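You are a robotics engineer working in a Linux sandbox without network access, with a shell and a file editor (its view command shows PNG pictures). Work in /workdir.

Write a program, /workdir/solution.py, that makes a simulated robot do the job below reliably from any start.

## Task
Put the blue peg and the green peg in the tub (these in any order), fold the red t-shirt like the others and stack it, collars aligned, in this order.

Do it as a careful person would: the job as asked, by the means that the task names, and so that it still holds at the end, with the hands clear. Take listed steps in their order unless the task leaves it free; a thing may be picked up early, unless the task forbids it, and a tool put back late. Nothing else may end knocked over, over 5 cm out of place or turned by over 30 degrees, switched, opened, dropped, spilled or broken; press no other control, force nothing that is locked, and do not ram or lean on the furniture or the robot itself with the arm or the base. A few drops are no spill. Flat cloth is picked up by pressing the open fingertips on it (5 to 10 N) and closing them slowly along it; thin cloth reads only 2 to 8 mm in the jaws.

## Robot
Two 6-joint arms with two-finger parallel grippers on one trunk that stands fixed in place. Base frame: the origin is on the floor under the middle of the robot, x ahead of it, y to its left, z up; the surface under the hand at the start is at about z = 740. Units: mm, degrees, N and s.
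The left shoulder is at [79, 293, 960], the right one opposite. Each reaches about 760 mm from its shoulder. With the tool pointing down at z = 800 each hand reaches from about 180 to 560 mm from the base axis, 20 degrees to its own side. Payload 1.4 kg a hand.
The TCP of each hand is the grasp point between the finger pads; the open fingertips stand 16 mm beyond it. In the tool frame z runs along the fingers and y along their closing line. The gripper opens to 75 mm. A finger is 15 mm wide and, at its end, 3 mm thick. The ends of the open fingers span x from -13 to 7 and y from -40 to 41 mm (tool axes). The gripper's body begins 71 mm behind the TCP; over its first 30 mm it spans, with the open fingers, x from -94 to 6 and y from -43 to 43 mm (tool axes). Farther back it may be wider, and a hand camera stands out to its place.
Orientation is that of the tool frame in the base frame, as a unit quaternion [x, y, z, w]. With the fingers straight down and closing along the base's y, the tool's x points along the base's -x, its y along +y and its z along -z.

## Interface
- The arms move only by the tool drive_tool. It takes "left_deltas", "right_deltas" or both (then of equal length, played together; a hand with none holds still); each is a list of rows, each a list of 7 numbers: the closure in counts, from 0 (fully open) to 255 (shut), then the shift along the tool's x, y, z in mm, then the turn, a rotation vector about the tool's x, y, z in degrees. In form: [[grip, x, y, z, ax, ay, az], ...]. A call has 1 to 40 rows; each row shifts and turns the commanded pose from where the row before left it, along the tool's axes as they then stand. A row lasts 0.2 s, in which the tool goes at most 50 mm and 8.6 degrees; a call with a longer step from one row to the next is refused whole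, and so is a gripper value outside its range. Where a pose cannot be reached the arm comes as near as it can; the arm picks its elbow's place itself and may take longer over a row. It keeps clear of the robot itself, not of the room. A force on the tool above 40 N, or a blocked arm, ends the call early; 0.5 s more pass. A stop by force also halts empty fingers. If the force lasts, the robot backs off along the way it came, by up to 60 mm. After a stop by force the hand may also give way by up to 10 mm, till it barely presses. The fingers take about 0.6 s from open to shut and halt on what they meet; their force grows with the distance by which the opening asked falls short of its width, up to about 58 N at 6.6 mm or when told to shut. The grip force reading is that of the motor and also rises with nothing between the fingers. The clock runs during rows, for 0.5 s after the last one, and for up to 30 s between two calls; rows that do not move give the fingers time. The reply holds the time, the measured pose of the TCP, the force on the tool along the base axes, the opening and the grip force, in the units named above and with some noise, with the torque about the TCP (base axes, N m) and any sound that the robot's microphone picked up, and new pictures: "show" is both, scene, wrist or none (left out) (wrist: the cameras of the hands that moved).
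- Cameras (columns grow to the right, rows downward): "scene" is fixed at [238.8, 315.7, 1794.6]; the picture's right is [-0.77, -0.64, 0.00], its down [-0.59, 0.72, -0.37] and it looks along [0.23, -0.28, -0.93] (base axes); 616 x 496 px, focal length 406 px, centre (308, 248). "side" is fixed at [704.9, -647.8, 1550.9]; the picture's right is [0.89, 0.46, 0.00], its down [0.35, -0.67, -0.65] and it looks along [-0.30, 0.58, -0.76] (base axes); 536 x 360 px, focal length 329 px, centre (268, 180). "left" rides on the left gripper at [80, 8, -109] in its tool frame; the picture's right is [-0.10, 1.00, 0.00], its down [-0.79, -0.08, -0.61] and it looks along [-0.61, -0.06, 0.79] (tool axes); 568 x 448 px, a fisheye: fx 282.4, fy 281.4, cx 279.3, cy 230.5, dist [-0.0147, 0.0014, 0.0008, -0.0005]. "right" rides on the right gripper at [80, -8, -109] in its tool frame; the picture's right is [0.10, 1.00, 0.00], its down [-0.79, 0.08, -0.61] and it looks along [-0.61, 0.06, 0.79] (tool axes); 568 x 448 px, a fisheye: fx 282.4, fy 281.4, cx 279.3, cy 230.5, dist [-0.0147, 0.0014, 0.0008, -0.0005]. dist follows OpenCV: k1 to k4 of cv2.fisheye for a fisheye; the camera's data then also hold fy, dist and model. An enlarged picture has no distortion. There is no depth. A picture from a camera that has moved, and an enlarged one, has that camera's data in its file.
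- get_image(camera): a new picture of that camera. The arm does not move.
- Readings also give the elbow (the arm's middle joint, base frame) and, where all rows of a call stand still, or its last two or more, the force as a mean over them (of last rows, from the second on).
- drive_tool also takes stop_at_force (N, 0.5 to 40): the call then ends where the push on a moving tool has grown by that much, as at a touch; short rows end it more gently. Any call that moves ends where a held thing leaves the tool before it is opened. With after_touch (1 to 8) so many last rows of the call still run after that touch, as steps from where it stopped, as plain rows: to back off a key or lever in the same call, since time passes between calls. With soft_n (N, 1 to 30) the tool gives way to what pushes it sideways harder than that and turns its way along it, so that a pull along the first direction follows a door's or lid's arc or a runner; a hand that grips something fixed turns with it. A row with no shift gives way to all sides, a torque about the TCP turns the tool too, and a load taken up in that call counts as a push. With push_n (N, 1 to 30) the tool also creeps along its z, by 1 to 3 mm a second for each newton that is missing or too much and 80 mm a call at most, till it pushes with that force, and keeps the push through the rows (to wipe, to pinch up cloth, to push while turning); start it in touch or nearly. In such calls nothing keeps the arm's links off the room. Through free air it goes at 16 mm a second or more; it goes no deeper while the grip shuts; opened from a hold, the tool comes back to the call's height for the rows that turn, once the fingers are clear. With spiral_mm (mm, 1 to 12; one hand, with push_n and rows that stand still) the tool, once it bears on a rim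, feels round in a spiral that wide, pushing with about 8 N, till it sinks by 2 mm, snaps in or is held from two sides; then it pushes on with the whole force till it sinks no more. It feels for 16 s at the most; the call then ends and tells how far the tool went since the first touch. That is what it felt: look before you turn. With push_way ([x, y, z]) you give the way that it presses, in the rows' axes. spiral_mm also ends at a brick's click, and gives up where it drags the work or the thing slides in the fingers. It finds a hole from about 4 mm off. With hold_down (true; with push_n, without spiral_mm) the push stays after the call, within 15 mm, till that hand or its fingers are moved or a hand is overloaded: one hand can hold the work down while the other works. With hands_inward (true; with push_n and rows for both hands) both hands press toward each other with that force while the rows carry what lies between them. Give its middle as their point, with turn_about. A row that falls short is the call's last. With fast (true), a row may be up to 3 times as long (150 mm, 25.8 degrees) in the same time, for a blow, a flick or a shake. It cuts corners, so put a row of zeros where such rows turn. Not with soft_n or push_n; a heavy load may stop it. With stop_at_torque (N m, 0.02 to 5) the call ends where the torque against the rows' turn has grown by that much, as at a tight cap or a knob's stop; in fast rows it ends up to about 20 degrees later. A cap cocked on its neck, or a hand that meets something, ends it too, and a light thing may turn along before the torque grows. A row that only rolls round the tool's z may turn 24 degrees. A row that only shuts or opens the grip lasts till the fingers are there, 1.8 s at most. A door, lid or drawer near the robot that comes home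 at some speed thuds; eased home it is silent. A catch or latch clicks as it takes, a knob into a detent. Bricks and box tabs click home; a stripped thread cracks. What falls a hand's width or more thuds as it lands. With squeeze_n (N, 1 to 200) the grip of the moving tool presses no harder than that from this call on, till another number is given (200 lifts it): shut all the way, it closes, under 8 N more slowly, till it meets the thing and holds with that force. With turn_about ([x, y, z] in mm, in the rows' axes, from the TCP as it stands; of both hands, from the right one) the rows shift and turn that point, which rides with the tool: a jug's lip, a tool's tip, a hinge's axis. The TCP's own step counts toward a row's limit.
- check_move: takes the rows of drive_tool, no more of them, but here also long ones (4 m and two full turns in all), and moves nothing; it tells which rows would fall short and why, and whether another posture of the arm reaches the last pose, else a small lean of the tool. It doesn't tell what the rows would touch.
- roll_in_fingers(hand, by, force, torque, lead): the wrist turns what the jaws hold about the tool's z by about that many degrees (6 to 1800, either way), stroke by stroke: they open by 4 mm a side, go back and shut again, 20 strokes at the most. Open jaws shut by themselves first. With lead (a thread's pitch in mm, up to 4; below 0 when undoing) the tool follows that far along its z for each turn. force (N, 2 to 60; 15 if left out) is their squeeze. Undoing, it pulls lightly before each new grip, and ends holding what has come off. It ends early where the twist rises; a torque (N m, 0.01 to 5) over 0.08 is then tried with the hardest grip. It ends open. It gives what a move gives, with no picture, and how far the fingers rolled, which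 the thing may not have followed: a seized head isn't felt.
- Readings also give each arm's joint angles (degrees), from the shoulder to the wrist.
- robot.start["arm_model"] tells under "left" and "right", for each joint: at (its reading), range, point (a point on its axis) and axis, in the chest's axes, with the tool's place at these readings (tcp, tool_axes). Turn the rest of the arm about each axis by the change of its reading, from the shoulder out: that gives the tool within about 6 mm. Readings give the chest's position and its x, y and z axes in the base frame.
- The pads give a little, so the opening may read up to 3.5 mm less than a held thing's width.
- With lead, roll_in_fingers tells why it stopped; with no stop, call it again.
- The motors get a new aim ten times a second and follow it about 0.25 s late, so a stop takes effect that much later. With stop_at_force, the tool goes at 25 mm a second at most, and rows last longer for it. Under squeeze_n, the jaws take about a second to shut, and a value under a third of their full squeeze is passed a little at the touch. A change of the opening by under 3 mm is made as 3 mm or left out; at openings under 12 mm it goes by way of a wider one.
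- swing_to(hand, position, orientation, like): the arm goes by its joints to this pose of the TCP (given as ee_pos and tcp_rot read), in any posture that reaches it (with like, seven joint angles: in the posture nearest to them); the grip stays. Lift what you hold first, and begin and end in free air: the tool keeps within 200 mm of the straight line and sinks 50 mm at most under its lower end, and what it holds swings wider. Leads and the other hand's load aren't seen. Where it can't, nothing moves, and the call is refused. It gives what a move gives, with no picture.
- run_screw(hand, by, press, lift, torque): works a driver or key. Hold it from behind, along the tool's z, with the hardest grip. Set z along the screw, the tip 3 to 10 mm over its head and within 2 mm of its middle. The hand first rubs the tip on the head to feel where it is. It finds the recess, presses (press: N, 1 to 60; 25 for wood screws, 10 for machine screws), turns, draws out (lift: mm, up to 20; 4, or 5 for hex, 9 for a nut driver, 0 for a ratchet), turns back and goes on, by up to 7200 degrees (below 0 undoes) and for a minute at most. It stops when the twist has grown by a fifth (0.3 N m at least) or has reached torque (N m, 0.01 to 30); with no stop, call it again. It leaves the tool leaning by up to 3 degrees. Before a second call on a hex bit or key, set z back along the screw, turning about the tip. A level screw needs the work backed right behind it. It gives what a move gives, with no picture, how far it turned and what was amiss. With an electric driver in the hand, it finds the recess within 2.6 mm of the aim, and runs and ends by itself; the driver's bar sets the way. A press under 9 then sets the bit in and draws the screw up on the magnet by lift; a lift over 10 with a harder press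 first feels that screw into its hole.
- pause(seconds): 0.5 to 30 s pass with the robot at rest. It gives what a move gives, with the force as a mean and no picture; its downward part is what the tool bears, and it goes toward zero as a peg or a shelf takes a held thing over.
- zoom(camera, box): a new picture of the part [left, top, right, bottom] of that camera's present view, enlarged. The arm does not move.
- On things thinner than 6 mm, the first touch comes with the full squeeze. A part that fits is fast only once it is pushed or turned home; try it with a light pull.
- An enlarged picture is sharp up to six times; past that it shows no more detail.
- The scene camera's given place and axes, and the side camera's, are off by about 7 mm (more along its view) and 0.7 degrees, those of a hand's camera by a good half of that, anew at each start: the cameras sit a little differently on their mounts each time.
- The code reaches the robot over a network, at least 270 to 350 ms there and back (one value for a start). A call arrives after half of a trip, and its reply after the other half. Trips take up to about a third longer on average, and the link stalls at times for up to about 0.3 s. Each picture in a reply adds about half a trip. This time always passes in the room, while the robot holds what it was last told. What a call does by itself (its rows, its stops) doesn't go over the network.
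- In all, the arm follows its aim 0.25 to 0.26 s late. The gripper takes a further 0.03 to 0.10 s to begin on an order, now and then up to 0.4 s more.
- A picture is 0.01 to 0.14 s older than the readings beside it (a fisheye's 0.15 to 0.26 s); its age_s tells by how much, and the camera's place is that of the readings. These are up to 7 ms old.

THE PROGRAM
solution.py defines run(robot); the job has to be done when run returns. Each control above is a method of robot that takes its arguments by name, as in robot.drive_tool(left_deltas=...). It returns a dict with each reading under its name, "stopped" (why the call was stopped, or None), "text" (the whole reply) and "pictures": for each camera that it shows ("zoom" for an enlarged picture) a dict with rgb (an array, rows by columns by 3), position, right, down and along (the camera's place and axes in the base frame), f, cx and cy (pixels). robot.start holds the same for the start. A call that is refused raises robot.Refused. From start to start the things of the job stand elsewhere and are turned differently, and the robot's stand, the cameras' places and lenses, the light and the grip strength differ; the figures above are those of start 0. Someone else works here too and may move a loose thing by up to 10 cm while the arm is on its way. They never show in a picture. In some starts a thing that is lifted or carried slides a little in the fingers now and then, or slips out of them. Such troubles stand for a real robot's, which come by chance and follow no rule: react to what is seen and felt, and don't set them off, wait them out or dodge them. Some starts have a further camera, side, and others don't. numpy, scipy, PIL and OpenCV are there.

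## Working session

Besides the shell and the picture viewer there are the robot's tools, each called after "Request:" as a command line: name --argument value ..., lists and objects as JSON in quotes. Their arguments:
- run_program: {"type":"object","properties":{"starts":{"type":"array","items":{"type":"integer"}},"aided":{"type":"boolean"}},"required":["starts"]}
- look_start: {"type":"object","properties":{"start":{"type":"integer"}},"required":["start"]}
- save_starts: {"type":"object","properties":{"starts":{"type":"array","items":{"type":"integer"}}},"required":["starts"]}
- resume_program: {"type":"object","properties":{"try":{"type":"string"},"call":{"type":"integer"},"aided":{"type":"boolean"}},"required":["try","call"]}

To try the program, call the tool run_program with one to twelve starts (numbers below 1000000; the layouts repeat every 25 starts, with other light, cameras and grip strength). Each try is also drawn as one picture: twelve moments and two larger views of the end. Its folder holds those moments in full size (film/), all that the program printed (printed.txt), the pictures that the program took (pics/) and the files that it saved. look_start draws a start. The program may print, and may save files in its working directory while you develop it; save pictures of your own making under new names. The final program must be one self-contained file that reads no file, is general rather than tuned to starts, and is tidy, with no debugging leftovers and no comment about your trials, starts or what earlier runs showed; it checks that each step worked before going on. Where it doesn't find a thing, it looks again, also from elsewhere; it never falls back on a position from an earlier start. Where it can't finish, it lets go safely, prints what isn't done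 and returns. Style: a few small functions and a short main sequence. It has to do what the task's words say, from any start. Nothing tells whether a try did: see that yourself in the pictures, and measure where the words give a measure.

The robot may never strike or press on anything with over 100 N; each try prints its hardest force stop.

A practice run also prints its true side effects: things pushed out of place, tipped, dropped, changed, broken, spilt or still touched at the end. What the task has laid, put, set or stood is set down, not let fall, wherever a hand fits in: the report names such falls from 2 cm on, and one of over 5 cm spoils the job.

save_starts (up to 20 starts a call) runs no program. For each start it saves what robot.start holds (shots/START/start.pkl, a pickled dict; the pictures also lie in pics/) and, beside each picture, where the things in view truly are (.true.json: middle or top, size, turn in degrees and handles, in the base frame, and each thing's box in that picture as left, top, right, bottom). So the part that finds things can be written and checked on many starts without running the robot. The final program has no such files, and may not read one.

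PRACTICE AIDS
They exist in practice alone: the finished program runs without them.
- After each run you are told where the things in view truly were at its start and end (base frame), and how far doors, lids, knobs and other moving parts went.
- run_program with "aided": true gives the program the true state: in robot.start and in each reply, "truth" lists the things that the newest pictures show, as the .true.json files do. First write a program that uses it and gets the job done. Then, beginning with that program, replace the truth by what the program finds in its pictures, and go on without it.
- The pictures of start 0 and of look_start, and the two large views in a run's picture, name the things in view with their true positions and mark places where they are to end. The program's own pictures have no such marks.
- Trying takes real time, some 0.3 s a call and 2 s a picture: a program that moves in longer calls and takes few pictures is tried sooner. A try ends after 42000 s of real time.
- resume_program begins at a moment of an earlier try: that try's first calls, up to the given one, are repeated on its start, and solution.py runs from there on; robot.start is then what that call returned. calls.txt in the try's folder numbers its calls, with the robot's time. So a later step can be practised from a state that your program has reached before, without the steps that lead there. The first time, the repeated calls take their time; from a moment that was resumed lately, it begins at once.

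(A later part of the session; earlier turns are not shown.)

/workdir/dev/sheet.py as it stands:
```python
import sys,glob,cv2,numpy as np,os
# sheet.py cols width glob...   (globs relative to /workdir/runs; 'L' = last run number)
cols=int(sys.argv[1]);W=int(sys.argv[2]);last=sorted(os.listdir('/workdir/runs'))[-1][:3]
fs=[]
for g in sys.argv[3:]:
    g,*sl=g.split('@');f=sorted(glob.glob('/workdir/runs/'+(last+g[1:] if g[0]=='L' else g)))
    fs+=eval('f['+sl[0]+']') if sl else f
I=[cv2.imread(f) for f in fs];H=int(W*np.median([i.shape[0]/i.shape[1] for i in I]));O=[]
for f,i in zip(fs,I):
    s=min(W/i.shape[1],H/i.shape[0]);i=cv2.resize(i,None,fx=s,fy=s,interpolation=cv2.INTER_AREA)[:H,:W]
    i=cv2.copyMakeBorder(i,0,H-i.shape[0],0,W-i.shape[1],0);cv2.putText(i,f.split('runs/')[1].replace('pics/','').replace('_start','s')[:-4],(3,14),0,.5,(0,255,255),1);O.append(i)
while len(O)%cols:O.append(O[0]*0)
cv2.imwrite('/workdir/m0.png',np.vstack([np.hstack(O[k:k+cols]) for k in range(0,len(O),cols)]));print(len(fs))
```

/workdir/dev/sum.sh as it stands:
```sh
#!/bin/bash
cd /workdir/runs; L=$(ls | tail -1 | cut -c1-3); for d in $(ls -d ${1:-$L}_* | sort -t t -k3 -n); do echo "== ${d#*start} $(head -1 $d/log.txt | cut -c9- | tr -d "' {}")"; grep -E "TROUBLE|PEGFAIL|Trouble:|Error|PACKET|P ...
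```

Request:
run_program --starts '[100,101,102,103,104,105,106,107,108,109,110,112]' --aided true

```text
start 100: the program ran to its end; ended at 273 s after 125 calls; force stops 0; side effects: none; picture: runs/022_start100/film.png
truly, at the start (base frame, mm): blue peg middle [430.0, 394.0, 747.0], turned -41.0 degrees; peg tub top [601.0, -387.0, 744.0], turned -83.0 degrees; green peg middle [560.0, 404.0, 747.0], turned -52.0 degrees; red t-shirt middle [444.0, 15.0, 742.0], its own corners (two of the hem, then the upper outer ends) [[677.0, 179.0, 742.0], [674.0, -154.0, 742.0], [326.0, -236.0, 743.0], [332.0, 269.0, 743.0]], the middle of its top edge [241.0, 17.0, 742.0], 100% lying open; black key stem middle [370.0, 795.0, 764.0], turned -90.0 degrees; brass contact rail middle [435.0, 777.0, 755.0], turned -90.0 degrees; black key stem middle [370.0, 830.0, 764.0], turned -90.0 degrees; folded yellow t-shirt middle [339.0, -402.0, 771.0], turned -86.0 degrees; folded blue t-shirt middle [352.0, -407.0, 750.0], turned -89.0 degrees; black key stem middle [370.0, 865.0, 764.0], turned -90.0 degrees; black key stem middle [370.0, 900.0, 764.0], turned -90.0 degrees; tub middle [601.0, -387.0, 765.0], turned -83.0 degrees
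truly, at the end (base frame, mm): blue peg middle [430.0, 394.0, 747.0], turned -41.0 degrees; peg tub top [601.0, -387.0, 744.0], turned -83.0 degrees; green peg middle [560.0, 404.0, 747.0], turned -52.0 degrees; red t-shirt middle [338.0, -392.0, 799.0], its own corners (two of the hem, then the upper outer ends) [[411.0, -382.0, 795.0], [411.0, -425.0, 789.0], [327.0, -350.0, 817.0], [352.0, -316.0, 792.0]], the middle of its top edge [443.0, -385.0, 790.0], 23% lying open; white test lead middle [312.0, -664.0, 743.0]; folded yellow t-shirt middle [339.0, -402.0, 771.0], turned -86.0 degrees; red test lead middle [312.0, -766.0, 743.0]; folded blue t-shirt middle [352.0, -407.0, 750.0], turned -89.0 degrees; black key stem middle [370.0, 795.0, 764.0], turned -90.0 degrees; white test plug middle [430.0, -640.0, 746.0], turned -90.0 degrees; white test plug middle [430.0, -688.0, 746.0], turned -90.0 degrees; black key stem middle [370.0, 830.0, 764.0], turned -90.0 degrees; red test plug middle [430.0, -742.0, 746.0], turned -90.0 degrees; brass contact rail middle [435.0, 777.0, 755.0], turned -90.0 degrees; red test plug middle [430.0, -790.0, 746.0], turned -90.0 degrees

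start 101: the program ran to its end; ended at 251 s after 116 calls; force stops 0; side effects: none; picture: runs/022_start101/film.png
truly, at the start (base frame, mm): blue peg middle [649.0, 306.0, 747.0], turned 142.0 degrees; peg tub top [574.0, -357.0, 744.0], turned -56.0 degrees; green peg middle [241.0, 252.0, 747.0], turned -48.0 degrees; red t-shirt middle [401.0, -35.0, 742.0], its own corners (two of the hem, then the upper outer ends) [[621.0, 146.0, 742.0], [643.0, -186.0, 742.0], [303.0, -295.0, 743.0], [269.0, 209.0, 743.0]], the middle of its top edge [199.0, -49.0, 742.0], 100% lying open; black key stem middle [320.0, 745.0, 764.0], turned -90.0 degrees; brass contact rail middle [385.0, 727.0, 755.0], turned -90.0 degrees; black key stem middle [320.0, 780.0, 764.0], turned -90.0 degrees; black key stem middle [320.0, 815.0, 764.0], turned -90.0 degrees; folded yellow t-shirt middle [276.0, -421.0, 771.0], turned -91.0 degrees; folded blue t-shirt middle [287.0, -430.0, 750.0], turned -93.0 degrees; black key stem middle [320.0, 850.0, 764.0], turned -90.0 degrees; tub middle [574.0, -357.0, 765.0], turned -56.0 degrees
truly, at the end (base frame, mm): blue peg middle [649.0, 306.0, 747.0], turned 142.0 degrees; peg tub top [574.0, -357.0, 744.0], turned -56.0 degrees; green peg middle [241.0, 252.0, 747.0], turned -48.0 degrees; red t-shirt middle [285.0, -424.0, 797.0], its own corners (two of the hem, then the upper outer ends) [[350.0, -407.0, 797.0], [347.0, -448.0, 795.0], [348.0, -476.0, 793.0], [306.0, -341.0, 791.0]], the middle of its top edge [396.0, -430.0, 781.0], 26% lying open; white test lead middle [262.0, -714.0, 743.0]; folded yellow t-shirt middle [276.0, -421.0, 771.0], turned -90.0 degrees; folded blue t-shirt middle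 [287.0, -430.0, 750.0], turned -93.0 degrees; black key stem middle [320.0, 745.0, 764.0], turned -90.0 degrees; black key stem middle [320.0, 780.0, 764.0], turned -90.0 degrees; red test lead middle [262.0, -816.0, 743.0]; black key stem middle [320.0, 815.0, 764.0], turned -90.0 degrees; white test plug middle [380.0, -690.0, 746.0], turned -90.0 degrees; brass contact rail middle [385.0, 727.0, 755.0], turned -90.0 degrees; white test plug middle [380.0, -738.0, 746.0], turned -90.0 degrees; black key stem middle [320.0, 850.0, 764.0], turned -90.0 degrees; red test plug middle [380.0, -792.0, 746.0], turned -90.0 degrees

start 102: the program ran to its end; ended at 225 s after 96 calls; force stops 0; side effects: none; picture: runs/022_start102/film.png
truly, at the start (base frame, mm): blue peg middle [598.0, 302.0, 747.0], turned 85.0 degrees; peg tub top [533.0, -441.0, 744.0], turned -75.0 degrees; green peg middle [237.0, 354.0, 747.0], turned -130.0 degrees; red t-shirt middle [393.0, -10.0, 742.0], its own corners (two of the hem, then the upper outer ends) [[602.0, 184.0, 742.0], [643.0, -146.0, 742.0], [310.0, -274.0, 743.0], [248.0, 226.0, 743.0]], the middle of its top edge [192.0, -35.0, 742.0], 100% lying open; folded yellow t-shirt middle [298.0, -392.0, 771.0], turned -87.0 degrees; folded blue t-shirt middle [310.0, -398.0, 750.0], turned -89.0 degrees; black key stem middle [320.0, 795.0, 764.0], turned -90.0 degrees; brass contact rail middle [385.0, 777.0, 755.0], turned -90.0 degrees; black key stem middle [320.0, 830.0, 764.0], turned -90.0 degrees; tub middle [533.0, -441.0, 765.0], turned -75.0 degrees
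truly, at the end (base frame, mm): blue peg middle [598.0, 302.0, 747.0], turned 85.0 degrees; peg tub top [533.0, -441.0, 744.0], turned -75.0 degrees; green peg middle [237.0, 354.0, 747.0], turned -130.0 degrees; red t-shirt middle [376.0, -10.0, 753.0], its own corners (two of the hem, then the upper outer ends) [[453.0, 74.0, 750.0], [449.0, -50.0, 749.0], [408.0, -25.0, 745.0], [391.0, 67.0, 749.0]], the middle of its top edge [485.0, 7.0, 742.0], 32% lying open; white test lead middle [262.0, -664.0, 743.0]; red test lead middle [262.0, -766.0, 743.0]; folded yellow t-shirt middle [298.0, -392.0, 771.0], turned -87.0 degrees; folded blue t-shirt middle [310.0, -398.0, 750.0], turned -89.0 degrees; white test plug middle [380.0, -640.0, 746.0], turned -90.0 degrees; white test plug middle [380.0, -688.0, 746.0], turned -90.0 degrees; red test plug middle [380.0, -742.0, 746.0], turned -90.0 degrees; red test plug middle [380.0, -790.0, 746.0], turned -90.0 degrees; brown test plug middle [381.0, -844.0, 746.0], turned -90.0 degrees

start 103: the program ran to its end; ended at 276 s after 125 calls; force stops 0; side effects: none; picture: runs/022_start103/film.png
truly, at the start (base frame, mm): blue peg middle [470.0, 269.0, 747.0], turned -137.0 degrees; peg tub top [647.0, -342.0, 744.0], turned -73.0 degrees; green peg middle [444.0, 348.0, 747.0], turned 159.0 degrees; red t-shirt middle [440.0, -22.0, 742.0], its own corners (two of the hem, then the upper outer ends) [[661.0, 158.0, 742.0], [681.0, -174.0, 742.0], [341.0, -281.0, 743.0], [309.0, 222.0, 743.0]], the middle of its top edge [238.0, -35.0, 742.0], 100% lying open; folded yellow t-shirt middle [355.0, -392.0, 771.0], turned -70.0 degrees; folded blue t-shirt middle [368.0, -393.0,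 750.0], turned -73.0 degrees
truly, at the end (base frame, mm): blue peg middle [470.0, 269.0, 747.0], turned -137.0 degrees; peg tub top [647.0, -342.0, 744.0], turned -73.0 degrees; green peg middle [444.0, 348.0, 747.0], turned 159.0 degrees; red t-shirt middle [347.0, -395.0, 796.0], its own corners (two of the hem, then the upper outer ends) [[430.0, -337.0, 792.0], [454.0, -401.0, 792.0], [384.0, -481.0, 796.0], [335.0, -317.0, 792.0]], the middle of its top edge [450.0, -361.0, 790.0], 26% lying open; white test lead middle [312.0, -664.0, 743.0]; red test lead middle [312.0, -766.0, 743.0]; folded yellow t-shirt middle [355.0, -392.0, 771.0], turned -70.0 degrees; folded blue t-shirt middle [368.0, -393.0, 750.0], turned -73.0 degrees; white test plug middle [430.0, -640.0, 746.0], turned -90.0 degrees; white test plug middle [430.0, -688.0, 746.0], turned -90.0 degrees; red test plug middle [430.0, -742.0, 746.0], turned -90.0 degrees; red test plug middle [430.0, -790.0, 746.0], turned -90.0 degrees

start 104: the program ran to its end; ended at 265 s after 120 calls; force stops 0; side effects: none; picture: runs/022_start104/film.png
truly, at the start (base frame, mm): blue peg middle [359.0, 389.0, 747.0], turned 166.0 degrees; peg tub top [543.0, -225.0, 744.0], turned -98.0 degrees; green peg middle [628.0, 434.0, 747.0], turned 84.0 degrees; red t-shirt middle [408.0, 96.0, 742.0], its own corners (two of the hem, then the upper outer ends) [[624.0, 283.0, 742.0], [653.0, -49.0, 742.0], [316.0, -165.0, 743.0], [271.0, 338.0, 743.0]], the middle of its top edge [206.0, 78.0, 742.0], 100% lying open; black key stem middle [320.0, 895.0, 764.0], turned -90.0 degrees; folded yellow t-shirt middle [289.0, -352.0, 771.0], turned -80.0 degrees; brass contact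 rail middle [385.0, 877.0, 755.0], turned -90.0 degrees; tub middle [543.0, -225.0, 765.0], turned -98.0 degrees; folded blue t-shirt middle [302.0, -351.0, 750.0], turned -83.0 degrees; black key stem middle [320.0, 930.0, 764.0], turned -90.0 degrees; black key stem middle [320.0, 965.0, 764.0], turned -90.0 degrees
truly, at the end (base frame, mm): blue peg middle [359.0, 389.0, 747.0], turned 166.0 degrees; peg tub top [543.0, -225.0, 744.0], turned -98.0 degrees; green peg middle [628.0, 434.0, 747.0], turned 84.0 degrees; red t-shirt middle [295.0, -346.0, 801.0], its own corners (two of the hem, then the upper outer ends) [[347.0, -326.0, 794.0], [351.0, -343.0, 795.0], [303.0, -293.0, 808.0], [322.0, -272.0, 795.0]], the middle of its top edge [398.0, -338.0, 783.0], 22% lying open; white test lead middle [262.0, -564.0, 743.0]; red test lead middle [262.0, -666.0, 743.0]; white test plug middle [380.0, -588.0, 746.0], turned -90.0 degrees; white test plug middle [380.0, -540.0, 746.0], turned -90.0 degrees; red test plug middle [380.0, -642.0, 746.0], turned -90.0 degrees; folded yellow t-shirt middle [289.0, -352.0, 771.0], turned -80.0 degrees; red test plug middle [380.0, -690.0, 746.0], turned -90.0 degrees; folded blue t-shirt middle [302.0, -351.0, 750.0], turned -83.0 degrees; brown test plug middle [381.0, -744.0, 746.0], turned -90.0 degrees

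start 105: the program ran to its end; ended at 173 s after 81 calls; force stops 0; side effects: red tee is still touched; picture: runs/022_start105/film.png
truly, at the start (base frame, mm): blue peg middle [537.0, 463.0, 747.0], turned 66.0 degrees; peg tub top [570.0, -248.0, 744.0], turned -79.0 degrees; green peg middle [317.0, 401.0, 747.0], turned 105.0 degrees; red t-shirt middle [399.0, 103.0, 742.0], its own corners (two of the hem, then the upper outer ends) [[618.0, 285.0, 742.0], [641.0, -47.0, 742.0], [302.0, -157.0, 743.0], [267.0, 346.0, 743.0]], the middle of its top edge [197.0, 88.0, 742.0], 100% lying open; black key stem middle [320.0, 895.0, 764.0], turned -90.0 degrees; brass contact rail middle [385.0, 877.0, 755.0], turned -90.0 degrees; folded yellow t-shirt middle [272.0, -333.0, 771.0], turned -92.0 degrees; black key stem middle [320.0, 930.0, 764.0], turned -90.0 degrees; folded blue t-shirt middle [282.0, -344.0, 750.0], turned -95.0 degrees; black key stem middle [320.0, 965.0, 764.0], turned -90.0 degrees; tub middle [570.0, -248.0, 765.0], turned -79.0 degrees; black key stem middle [320.0, 1000.0, 764.0], turned -90.0 degrees
truly, at the end (base frame, mm): blue peg middle [537.0, 463.0, 747.0], turned 66.0 degrees; peg tub top [570.0, -248.0, 744.0], turned -79.0 degrees; green peg middle [317.0, 401.0, 747.0], turned 105.0 degrees; red t-shirt middle [419.0, 97.0, 747.0], its own corners (two of the hem, then the upper outer ends) [[625.0, 117.0, 763.0], [616.0, 129.0, 749.0], [312.0, 142.0, 756.0], [312.0, 25.0, 762.0]], the middle of its top edge [224.0, 93.0, 742.0], 50% lying open; folded yellow t-shirt middle [272.0, -333.0, 771.0], turned -92.0 degrees; folded blue t-shirt middle [282.0, -344.0, 750.0], turned -95.0 degrees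; tub middle [570.0, -248.0, 765.0], turned -79.0 degrees

start 106: the program ran to its end; ended at 277 s after 125 calls; force stops 0; side effects: none; picture: runs/022_start106/film.png
truly, at the start (base frame, mm): blue peg middle [425.0, 323.0, 747.0], turned -173.0 degrees; peg tub top [632.0, -323.0, 744.0], turned -61.0 degrees; green peg middle [512.0, 251.0, 747.0], turned 17.0 degrees; red t-shirt middle [476.0, 21.0, 742.0], its own corners (two of the hem, then the upper outer ends) [[703.0, 193.0, 742.0], [711.0, -140.0, 742.0], [367.0, -234.0, 743.0], [355.0, 270.0, 743.0]], the middle of its top edge [273.0, 16.0, 742.0], 100% lying open; black key stem middle [370.0, 795.0, 764.0], turned -90.0 degrees; brass contact rail middle [435.0, 777.0, 755.0], turned -90.0 degrees; black key stem middle [370.0, 830.0, 764.0], turned -90.0 degrees
truly, at the end (base frame, mm): blue peg middle [425.0, 323.0, 747.0], turned -173.0 degrees; peg tub top [632.0, -323.0, 744.0], turned -61.0 degrees; green peg middle [512.0, 251.0, 747.0], turned 17.0 degrees; red t-shirt middle [353.0, -456.0, 799.0], its own corners (two of the hem, then the upper outer ends) [[432.0, -451.0, 792.0], [404.0, -520.0, 791.0], [397.0, -445.0, 795.0], [383.0, -429.0, 804.0]], the middle of its top edge [455.0, -483.0, 783.0], 25% lying open; white test lead middle [312.0, -664.0, 743.0]; folded yellow t-shirt middle [347.0, -464.0, 771.0], turned -110.0 degrees; red test lead middle [312.0, -766.0, 743.0]; folded blue t-shirt middle [353.0, -472.0, 750.0], turned -113.0 degrees; white test plug middle [430.0, -640.0, 746.0], turned -90.0 degrees; white test plug middle [430.0, -688.0, 746.0], turned -90.0 degrees; red test plug middle [430.0, -742.0, 746.0], turned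 -90.0 degrees; red test plug middle [430.0, -790.0, 746.0], turned -90.0 degrees

start 107: the program ran to its end; ended at 175 s after 81 calls; force stops 0; side effects: red tee is still touched; picture: runs/022_start107/film.png
truly, at the start (base frame, mm): blue peg middle [377.0, 379.0, 747.0], turned -91.0 degrees; peg tub top [577.0, -380.0, 744.0], turned -115.0 degrees; green peg middle [468.0, 396.0, 747.0], turned 31.0 degrees; red t-shirt middle [400.0, 54.0, 742.0], its own corners (two of the hem, then the upper outer ends) [[624.0, 231.0, 742.0], [639.0, -102.0, 742.0], [297.0, -204.0, 743.0], [274.0, 301.0, 743.0]], the middle of its top edge [197.0, 45.0, 742.0], 100% lying open; black key stem middle [320.0, 845.0, 764.0], turned -90.0 degrees; brass contact rail middle [385.0, 827.0, 755.0], turned -90.0 degrees; black key stem middle [320.0, 880.0, 764.0], turned -90.0 degrees; folded yellow t-shirt middle [319.0, -392.0, 771.0], turned -90.0 degrees; black key stem middle [320.0, 915.0, 764.0], turned -90.0 degrees; folded blue t-shirt middle [330.0, -400.0, 750.0], turned -92.0 degrees; black key stem middle [320.0, 950.0, 764.0], turned -90.0 degrees
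truly, at the end (base frame, mm): blue peg middle [377.0, 379.0, 747.0], turned -91.0 degrees; peg tub top [577.0, -380.0, 744.0], turned -115.0 degrees; green peg middle [468.0, 396.0, 747.0], turned 31.0 degrees; red t-shirt middle [423.0, 52.0, 748.0], its own corners (two of the hem, then the upper outer ends) [[626.0, 77.0, 756.0], [644.0, 58.0, 756.0], [301.0, 76.0, 756.0], [314.0, -18.0, 761.0]], the middle of its top edge [228.0, 43.0, 742.0], 50% lying open; folded yellow t-shirt middle [319.0, -392.0, 771.0], turned -90.0 degrees; folded blue t-shirt middle [330.0, -400.0, 750.0], turned -92.0 degrees

start 108: the program ran to its end; ended at 236 s after 107 calls; force stops 0; side effects: none; picture: runs/022_start108/film.png
truly, at the start (base frame, mm): blue peg middle [493.0, 428.0, 747.0], turned 6.0 degrees; peg tub top [552.0, -446.0, 744.0], turned -110.0 degrees; green peg middle [461.0, 305.0, 747.0], turned -68.0 degrees; red t-shirt middle [426.0, -4.0, 742.0], its own corners (two of the hem, then the upper outer ends) [[647.0, 176.0, 742.0], [667.0, -156.0, 742.0], [327.0, -263.0, 743.0], [296.0, 240.0, 743.0]], the middle of its top edge [223.0, -17.0, 742.0], 100% lying open; folded yellow t-shirt middle [291.0, -449.0, 771.0], turned -78.0 degrees; black key stem middle [320.0, 795.0, 764.0], turned -90.0 degrees; folded blue t-shirt middle [305.0, -448.0, 750.0], turned -80.0 degrees; brass contact rail middle [385.0, 777.0, 755.0], turned -90.0 degrees; black key stem middle [320.0, 830.0, 764.0], turned -90.0 degrees
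truly, at the end (base frame, mm): blue peg middle [493.0, 428.0, 747.0], turned 6.0 degrees; peg tub top [552.0, -446.0, 744.0], turned -110.0 degrees; green peg middle [461.0, 305.0, 747.0], turned -68.0 degrees; red t-shirt middle [292.0, -430.0, 800.0], its own corners (two of the hem, then the upper outer ends) [[350.0, -416.0, 797.0], [361.0, -453.0, 791.0], [314.0, -394.0, 809.0], [318.0, -357.0, 797.0]], the middle of its top edge [398.0, -422.0, 783.0], 23% lying open; white test lead middle [262.0, -664.0, 743.0]; folded yellow t-shirt middle [291.0, -449.0, 771.0], turned -78.0 degrees; folded blue t-shirt middle [305.0, -448.0, 750.0], turned -80.0 degrees; red test lead middle [262.0, -766.0, 743.0]; white test plug middle [380.0, -640.0, 746.0], turned -90.0 degrees; white test plug middle [380.0, -688.0, 746.0], turned -90.0 degrees; red test plug middle [380.0, -742.0, 746.0], turned -90.0 degrees

start 109: the program ran to its end; ended at 190 s after 89 calls; force stops 0; side effects: none; picture: runs/022_start109/film.png
truly, at the start (base frame, mm): blue peg middle [570.0, 273.0, 747.0], turned -163.0 degrees; peg tub top [615.0, -415.0, 744.0], turned -60.0 degrees; green peg middle [419.0, 371.0, 747.0], turned 84.0 degrees; red t-shirt middle [446.0, 11.0, 742.0], its own corners (two of the hem, then the upper outer ends) [[680.0, 174.0, 742.0], [675.0, -159.0, 742.0], [327.0, -239.0, 743.0], [335.0, 265.0, 743.0]], the middle of its top edge [243.0, 14.0, 742.0], 100% lying open; black key stem middle [370.0, 795.0, 764.0], turned -90.0 degrees; brass contact rail middle [435.0, 777.0, 755.0], turned -90.0 degrees; black key stem middle [370.0, 830.0, 764.0], turned -90.0 degrees; folded yellow t-shirt middle [311.0, -453.0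, 771.0], turned -92.0 degrees
truly, at the end (base frame, mm): blue peg middle [570.0, 273.0, 747.0], turned -163.0 degrees; peg tub top [615.0, -415.0, 744.0], turned -60.0 degrees; green peg middle [419.0, 371.0, 747.0], turned 84.0 degrees; red t-shirt middle [436.0, 7.0, 747.0], its own corners (two of the hem, then the upper outer ends) [[651.0, -1.0, 757.0], [639.0, -7.0, 756.0], [331.0, 77.0, 751.0], [325.0, -49.0, 763.0]], the middle of its top edge [246.0, 18.0, 742.0], 48% lying open; folded yellow t-shirt middle [311.0, -453.0, 771.0], turned -92.0 degrees; folded blue t-shirt middle [322.0, -463.0, 750.0], turned -94.0 degrees

start 110: the program ran to its end; ended at 270 s after 125 calls; force stops 0; side effects: none; picture: runs/022_start110/film.png
truly, at the start (base frame, mm): blue peg middle [411.0, 264.0, 747.0], turned 144.0 degrees; peg tub top [611.0, -296.0, 744.0], turned -98.0 degrees; green peg middle [559.0, 330.0, 747.0], turned 132.0 degrees; red t-shirt middle [453.0, 11.0, 742.0], its own corners (two of the hem, then the upper outer ends) [[663.0, 204.0, 742.0], [702.0, -127.0, 742.0], [368.0, -253.0, 743.0], [309.0, 249.0, 743.0]], the middle of its top edge [252.0, -12.0, 742.0], 100% lying open; folded yellow t-shirt middle [342.0, -431.0, 771.0], turned -84.0 degrees; folded blue t-shirt middle [356.0, -434.0, 750.0], turned -86.0 degrees; tub middle [611.0, -296.0, 765.0], turned -98.0 degrees; black key stem middle [370.0, 795.0, 764.0], turned -90.0 degrees; brass contact rail middle [435.0, 777.0, 755.0], turned -90.0 degrees; black key stem middle [370.0, 830.0, 764.0], turned -90.0 degrees
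truly, at the end (base frame, mm): blue peg middle [411.0, 264.0, 747.0], turned 144.0 degrees; peg tub top [611.0, -296.0, 744.0], turned -98.0 degrees; green peg middle [559.0, 330.0, 747.0], turned 132.0 degrees; red t-shirt middle [334.0, -432.0, 796.0], its own corners (two of the hem, then the upper outer ends) [[417.0, -407.0, 792.0], [424.0, -453.0, 790.0], [328.0, -376.0, 812.0], [312.0, -352.0, 785.0]], the middle of its top edge [442.0, -404.0, 784.0], 25% lying open; white test lead middle [312.0, -664.0, 743.0]; folded yellow t-shirt middle [342.0, -430.0, 771.0], turned -84.0 degrees; red test lead middle [312.0, -766.0, 743.0]; folded blue t-shirt middle [356.0, -433.0, 750.0], turned -86.0 degrees; white test plug middle [430.0, -640.0, 746.0], turned -90.0 degrees; white test plug middle [430.0, -688.0, 746.0], turned -90.0 degrees; red test plug middle [430.0, -742.0, 746.0], turned -90.0 degrees; red test plug middle [430.0, -790.0, 746.0], turned -90.0 degrees

start 112: the program ran to its end; ended at 262 s after 116 calls; force stops 0; side effects: none; picture: runs/022_start112/film.png
truly, at the start (base frame, mm): blue peg middle [476.0, 258.0, 747.0], turned -121.0 degrees; peg tub top [635.0, -388.0, 744.0], turned -109.0 degrees; green peg middle [372.0, 262.0, 747.0], turned 29.0 degrees; red t-shirt middle [386.0, -73.0, 742.0], its own corners (two of the hem, then the upper outer ends) [[616.0, 95.0, 742.0], [619.0, -237.0, 742.0], [273.0, -326.0, 743.0], [269.0, 178.0, 743.0]], the middle of its top edge [183.0, -75.0, 742.0], 100% lying open; folded yellow t-shirt middle [290.0, -488.0, 771.0], turned -67.0 degrees; folded blue t-shirt middle [302.0, -491.0, 750.0], turned -70.0 degrees
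truly, at the end (base frame, mm): blue peg middle [476.0, 258.0, 747.0], turned -121.0 degrees; peg tub top [635.0, -388.0, 744.0], turned -109.0 degrees; green peg middle [372.0, 262.0, 747.0], turned 29.0 degrees; red t-shirt middle [301.0, -484.0, 798.0], its own corners (two of the hem, then the upper outer ends) [[353.0, -413.0, 789.0], [386.0, -488.0, 798.0], [372.0, -524.0, 791.0], [312.0, -479.0, 792.0]], the middle of its top edge [404.0, -456.0, 775.0], 27% lying open; folded yellow t-shirt middle [290.0, -488.0, 771.0], turned -67.0 degrees; white test lead middle [262.0, -714.0, 743.0]; folded blue t-shirt middle [302.0, -491.0, 750.0], turned -70.0 degrees; red test lead middle [262.0, -816.0, 743.0]; white test plug middle [380.0, -690.0, 746.0], turned -90.0 degrees; white test plug middle [380.0, -738.0, 746.0], turned -90.0 degrees; red test plug middle [380.0, -792.0, 746.0], turned -90.0 degrees; red test plug middle [380.0, -840.0, 746.0], turned -90.0 degrees
```

```bash
cd /workdir/dev; ./sum.sh 022 'TRUTH (final|packet)|shoulders|TEXT' | cut -c1-175
```

```text
== 100 
 shoulders [15.5 72.7 14.8 69.3]
 TRUTH packet top 37.0 mid (0 0 13) neck (114 4 2) hem (77 2 15) (82 -31 8) slv (-3 42 30) (28 78 17) 
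 PACKET [397.8   7.8] -1.1 [221.7 197. ] fill 0.89 sides 93 -97
 PLAN 100 8 0 0
 PLAN over [80.  0.] [21, 49, 44]
 RESULT [ 46.2 -11.9] [ 7.3 10.7] 0.0
 TRUTH final top 50.0 mid (0 10 17) neck (104 9 8) hem (73 14 13) (70 -27 7) slv (-8 52 35) (18 84 10) 
<run_path>.Trouble: the red t-shirt does not lie square on the pile
 [229.   14.1] -0.8 [87 85 83 83 82 85 85 83] [79 89 89 89 88 85 83 83]
== 101 slack:0.05,g:90,rear:20,sag:4,back:58
 shoulders [12.7 70.1 17.1 78.3]
 TRUTH packet top 41.0 mid (0 0 15) neck (114 -2 2) hem (61 12 16) (67 -16 13) slv (70 -46 11) (22 89 12) 
 PACKET [409.7 -30.1] 3.1 [234.9 190.4] fill 0.89 sides 93 -92
 PLAN 90 13 0 -10
 PLAN over [80. 35.] [33, 48, 29]
 RESULT [21.9 -9.2] [ 2.2 -7.1] -0.5
 TRUTH final top 49.0 mid (9 -2 15) neck (120 -8 -1) hem (74 14 15) (71 -26 13) slv (72 -54 11) (30 80 9) 
 [213.5 -34.7] 0.5 [83 88 88 88 87 87 85 84] [93 91 88 85 83 83 82 80]
== 102 slack:0.28,g:110,rear:30,sweep:60
 shoulders [26.1 91.4 20.5 88.7]
 TRUTH packet top 39.0 mid (0 0 13) neck (109 17 2) hem (77 84 10) (73 -39 9) slv (32 -14 5) (15 77 9) 
 PACKET [387.3  -8.3] 10.9 [230.2 229.4] fill 0.89 sides 112 -112
 TRUTH final top -3.0 mid (97 377 -29) neck (207 388 -40) hem (179 457 -32) (168 333 -33) slv (129 360 -37) (116 453 -33) 
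<run_path>.Trouble: the left hand cannot reach the pile
 [215.6 -43.9] 10.4 [105 103  97  98  99 100 102 103] [101 107 110 112 116 120 118 110]
== 103 sbite:36,swipe:50,g:90,rsplay:-30,back:42
 shoulders [23.7 82.2 18.9 69.9]
 TRUTH packet top 39.0 mid (0 0 14) neck (108 -6 9) hem (95 20 10) (92 -15 12) slv (13 -93 18) (16 80 8) 
 PACKET [392.4 -16.1] 0.6 [216.8 193. ] fill 0.89 sides 96 -91
 PLAN 90 8 0 0
 PLAN over [80. -0.] [15, 39, 38]
 RESULT [9.  4.6] [-3.6  6.6] 0.7
 TRUTH final top 43.0 mid (-8 0 14) neck (99 -3 8) hem (89 26 10) (89 -42 10) slv (-3 -93 14) (6 77 10) 
 [225.3 -32.4] 3.9 [94 99 91 88 89 86 80 79] [84 85 84 83 86 88 89 91]
== 104 slack:0.05,margin:24,g:110,rear:30,sag:4
 shoulders [19.1 66.3 15.2 64. ]
 MISSED
 TRUTH packet top 42.0 mid (0 0 16) neck (111 0 2) hem (64 18 13) (70 1 19) slv (20 52 25) (43 75 14) 
 PACKET [389.5  90.8] 5.3 [229.2 186.9] fill 0.89 sides 88 -86
 PLAN 110 8 0 -10
 PLAN over [80.  0.] [31, 52, 50]
 RESULT [ 41.3 -14.9] [-1.3 -7.6] 3.6
 TRUTH final top 53.0 mid (6 4 19) neck (109 -5 1) hem (61 15 12) (62 -1 13) slv (24 55 26) (46 73 13) 
<run_path>.Trouble: the red t-shirt does not lie square on the pile
 [204.8  88.2] 1.4 [89 87 82 84 91 96 96 94] [87 86 85 82 76 64 54 51]
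== 105 rsplay:0,margin:24,g:90,sweep:100,wrise:14
 shoulders [13.6 67.7 13.7 65.3]
 TRUTH final top -12.0 mid (131 434 -35) neck (-62 424 -40) hem (337 462 -19) (327 473 -33) slv (23 476 -27) (27 359 -20) 
<run_path>.Trouble: a hand fell short of its way
 [205.4  85.4] 3.2 [91 86 82 81 81 83 82 80] [87 91 93 93 90 83 71 66]
== 106 sbite:36,swipe:50,slack:0.05,back:58
 shoulders [24.8 77.8 19.3 70.8]
 TRUTH packet top 42.0 mid (0 0 13) neck (112 6 2) hem (80 15 9) (79 -30 8) slv (39 23 16) (20 44 9) 
 PACKET [408.4  21.9] 4.4 [232.4 200. ] fill 0.88 sides 98 -98
 PLAN 100 8 8 40
 PLAN over [80. 95.] [52, 52, 44]
 RESULT [38.9 -8.9] [ 3.9 13.1] 4.3
 TRUTH final top 44.0 mid (2 9 17) neck (107 19 1) hem (75 41 10) (72 -33 9) slv (40 34 13) (21 45 22) 
<run_path>.Trouble: the red t-shirt does not lie square on the pile
 [222.4  14.3] 1.6 [91 93 87 82 80 83 88 88] [82 90 93 94 95 94 90 87]
== 107 slack:0.28,margin:24,sag:4,rsplay:0
 shoulders [13.8 65.5 13.8 65.3]
 TRUTH final top -9.0 mid (104 444 -34) neck (-91 435 -40) hem (307 469 -26) (325 450 -26) slv (-18 468 -26) (-5 374 -21) 
 [207.3  35.1] 3.7 [89 86 81 80 79 79 80 80] [88 90 91 91 93 91 88 85]
== 108 slack:0.05,back:42,rshare:0,sag:16
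 shoulders [21.9 76.6 18.5 72.5]
 TRUTH packet top 36.0 mid (0 0 14) neck (113 4 2) hem (65 6 14) (72 -18 13) slv (30 42 28) (43 78 16) 
 PACKET [406.8  -0.7] 5.0 [231.8 187.7] fill 0.9 sides 90 -91
 PLAN 100 8 16 -20
 PLAN over [80. 20.] [32, 50, 35]
 RESULT [42.1  9.9] [10.  33.8] -4.3
 TRUTH final top 46.0 mid (4 18 18) neck (110 4 1) hem (64 20 15) (67 -18 9) slv (33 49 27) (45 84 15) 
<run_path>.Trouble: the red t-shirt does not lie square on the pile
 [220.7 -16.2] 3.0 [91 87 81 81 81 81 81 82] [85 91 92 93 92 91 86 83]
== 109 sbite:36,swipe:50,margin:24,g:110,rear:30,rsplay:-30
 shoulders [10.5 61.5 12.3 59.1]
 MISSED
 MISSED
 MISSED
 TRUTH final top -17.0 mid (108 464 -35) neck (-81 468 -40) hem (324 463 -25) (312 457 -26) slv (1 530 -31) (0 404 -19) 
    held = shoulders + pinch_edges(rig, shirt, {
<run_path>.Trouble: the cloth would not be pinched
 [222.1  15.1] -1.5 [85 84 78 77 77 79 80 79] [82 85 86 88 87 83 77 74]
== 110 slack:0.28,g:90,rear:15,back:42
 shoulders [22.9 78.9 15.1 64.7]
 TRUTH packet top 51.0 mid (0 0 14) neck (108 19 3) hem (79 10 9) (87 -21 8) slv (-2 54 30) (-11 89 14) 
 PACKET [407.9  -0.8] 3.9 [225.4 195. ] fill 0.87 sides 93 -96
 PLAN 90 8 0 0
 PLAN over [80. 25.] [17, 42, 35]
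 RESULT [ 7.1 -6.7] [2.8 6.3] 4.0
 TRUTH final top 47.0 mid (-8 -1 14) neck (102 15 2) hem (76 15 10) (79 -31 8) slv (-8 55 30) (-21 80 3) 
 [232.2 -18. ] 6.4 [93 88 83 83 84 85 85 85] [78 83 85 87 88 86 83 83]
== 112 slack:0.15,sag:4,sweep:60
 shoulders [17.2 70.9 19.7 71.9]
 TRUTH packet top 37.0 mid (0 0 15) neck (114 -9 2) hem (78 32 10) (74 -14 14) slv (51 -57 9) (7 -7 5) 
 PACKET [393.9 -67.6] -0.5 [233.5 202.9] fill 0.89 sides 100 -97
 PLAN 105 23 48 -30
 PLAN over [60. -0.] [15, 33, 29]
 RESULT [ 28.5 -12.1] [12.4 11.8] -4.3
 TRUTH final top 52.0 mid (11 0 16) neck (117 -15 -7) hem (87 44 7) (88 -37 16) slv (61 -65 9) (23 0 10) 
<run_path>.Trouble: the red t-shirt does not lie square on the pile
 [207.4 -78.1] 0.3 [85 87 87 92 93 91 91 90] [84 87 85 83 84 85 83 80]
```

```bash
cd /workdir/dev; args=""; for s in 100 101 102 103 104 105 106 107 108 109 110 112; do args="$args 022_start$s/o0*.png@-1:"; done; python3 sheet.py 6 330 $args; cp ../m0.png ../m1.png; python3 sheet.py 5 390 '022_start*/packet.png'; python3 - <<'E'
import cv2,numpy as np
a=cv2.imread('/workdir/m1.png');b=cv2.imread('/workdir/m0.png');w=max(a.shape[1],b.shape[1])
cv2.imwrite('/workdir/m0.png',np.vstack([cv2.copyMakeBorder(i,0,0,0,w-i.shape[1],0) for i in (a,b)]))
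E
```

```text
12
9
```

View /workdir/m0.png

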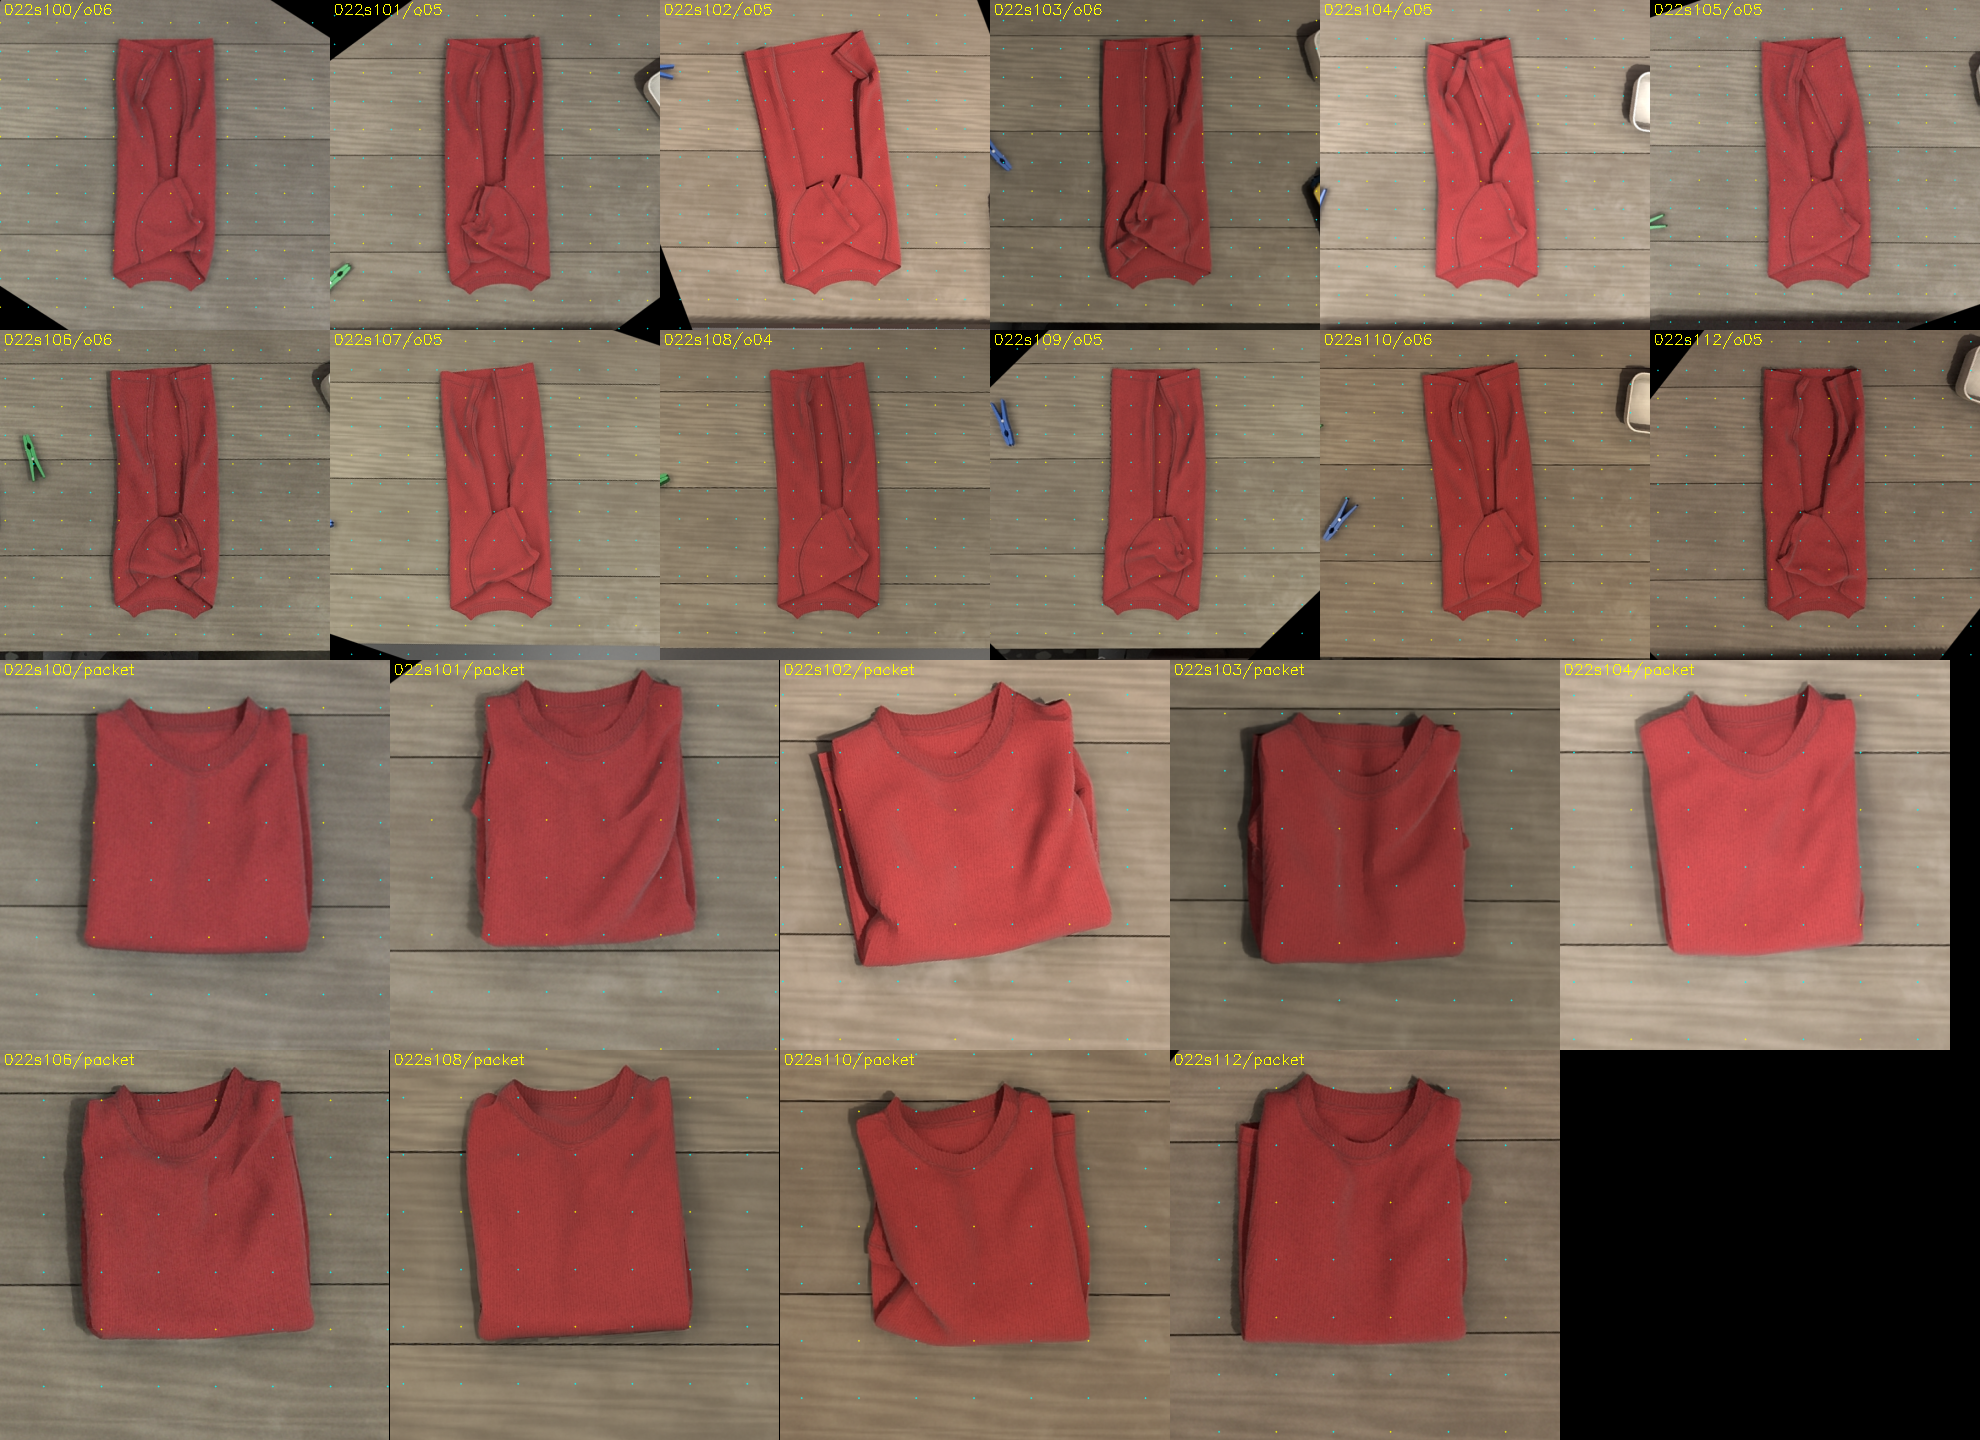

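```bash
cd /workdir/dev; args=""; for s in 100 108 103 110; do args="$args 022_start$s/pics/*_right.png@-5:-1 022_start$s/final.png 022_start$s/pics/*_zoom.png@-1:"; done; python3 sheet.py 6 330 $args; for s in 105 107; do grep -v "^ \|^<" ../runs/022_start$s/log.txt | tail -9 | cut -c1-150; done; grep -B4 MISSED ../runs/022_start10[49]/log.txt | cut -c26-160 | grep -v touch_down
```

```text
24
[ 1378]  167.3 pinch_edges l goal [225.2 152.6 799.8] off [ 0.6  2.3 -0.9] rot [-0.2 -0.2 -0.1] F [0.5 0.8 2. ] w 48.4 
[ 1378]  167.3 pinch_edges r goal [232.5  23.3 799.8] off [-0.2 -1.8 -0.4] rot [0.1 0.2 0.1] F [ 0.3 -0.4  2.3] w 47.7 
[ 1378] unmoved 317 5.2
[ 1378] unmoved 260 1.1
[ 1444]  171.8 touch_down l goal [224.  154.8 746.9] off [0. 0. 0.] rot [0. 0. 0.] F [-0.3 -0.4  4.1] w 48.2 
[ 1444]  171.8 touch_down r goal [232.9  21.3 746.7] off [0. 0. 0.] rot [0. 0. 0.] F [-0.3 -1.8  4.4] w 47.7 
[ 1462] TRUTH final top -12.0 mid (131 434 -35) neck (-62 424 -40) hem (337 462 -19) (327 473 -33) slv (23 476 -27) (27 359 -20) 
[ 1462] FAILED own

[ 1366]  170.0 pinch_edges r goal [235.1 -26.7 799.8] off [ 0.2 -2.3 -1. ] rot [0.1 0.5 0.3] F [ 1.  -0.3  2.3] w 48.4 
[ 1366] unmoved 272 10.8
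[ 1366] unmoved 243 7.8
[ 1415]  173.3 touch_down l goal [225.2 102.1 746.4] off [0. 0. 0.] rot [0. 0. 0.] F [-0.4  0.4  1.2] w 47.7 
[ 1415]  173.3 touch_down r goal [235.1 -26.7 744.8] off [-0.3 -2.  -0.2] rot [-0.1  0.5 -0.3] F [-0.9 -0.4  6.3] w 48.0 
[ 1432] TRUTH final top -9.0 mid (104 444 -34) neck (-91 435 -40) hem (307 469 -26) (325 450 -26) slv (-18 468 -26) (-5 374 -21) 
[ 1432] FAILED py", line 241, in play
Refused: it found no way there; nothing moved

txt-[ 1389]  174.8 pinch_edges l goal [255.9 149.8 745.4] off [-7.4 -0.2  1.1] rot [ 1.3 -0.2 -0.3] F [-3.9  0.2  4.1] w 0.0 
txt-[ 1389]  174.8 pinch_edges r goal [254.9  31.3 746. ] off [-5.1 -0.7  1.6] rot [-1.1  0.2 -0. ] F [-3.5 -2.9  2.9] w 2.4 
txt:[ 1389] MISSED

txt-[ 1385]  170.2 pinch_edges l goal [267.5  69.6 744.7] off [-9.9  8.7 -1.7] rot [ 2.1  1.2 -0.9] F [-4.6  3.5  1.6] w 0.0 
txt-[ 1385]  170.2 pinch_edges r goal [266.4 -39.2 744.3] off [-7.3 -6.1  0.9] rot [-1.6  0.8  0.7] F [-3.2 -2.9  3. ] w 1.9 
txt:[ 1385] MISSED

txt-[ 1556]  178.3 pinch_edges l goal [274.3  68.2 743.5] off [-11.5   8.4   0.5] rot [ 2.5  1.  -1.2] F [-4.9  4.3  4.4] w 0.0 
txt-[ 1556]  178.3 pinch_edges r goal [273.4 -38.2 744.3] off [-9.  -9.1  0.7] rot [-2.   1.4  1. ] F [-5.  -5.3  4.6] w 2.6 
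txt:[ 1556] MISSED

txt-[ 1681]  186.9 pinch_edges l goal [280.2  67.  743.4] off [-10.    8.8   0.7] rot [ 2.2  0.8 -1.1] F [-5.2  4.5  4.3] w 0.0 
txt-[ 1681]  186.9 pinch_edges r goal [279.3 -37.3 744.2] off [ -9.7 -11.1   1. ] rot [-2.4  1.8  1.3] F [-5.3 -5.3  4.5] w 2.6 
txt:[ 1681] MISSED
```

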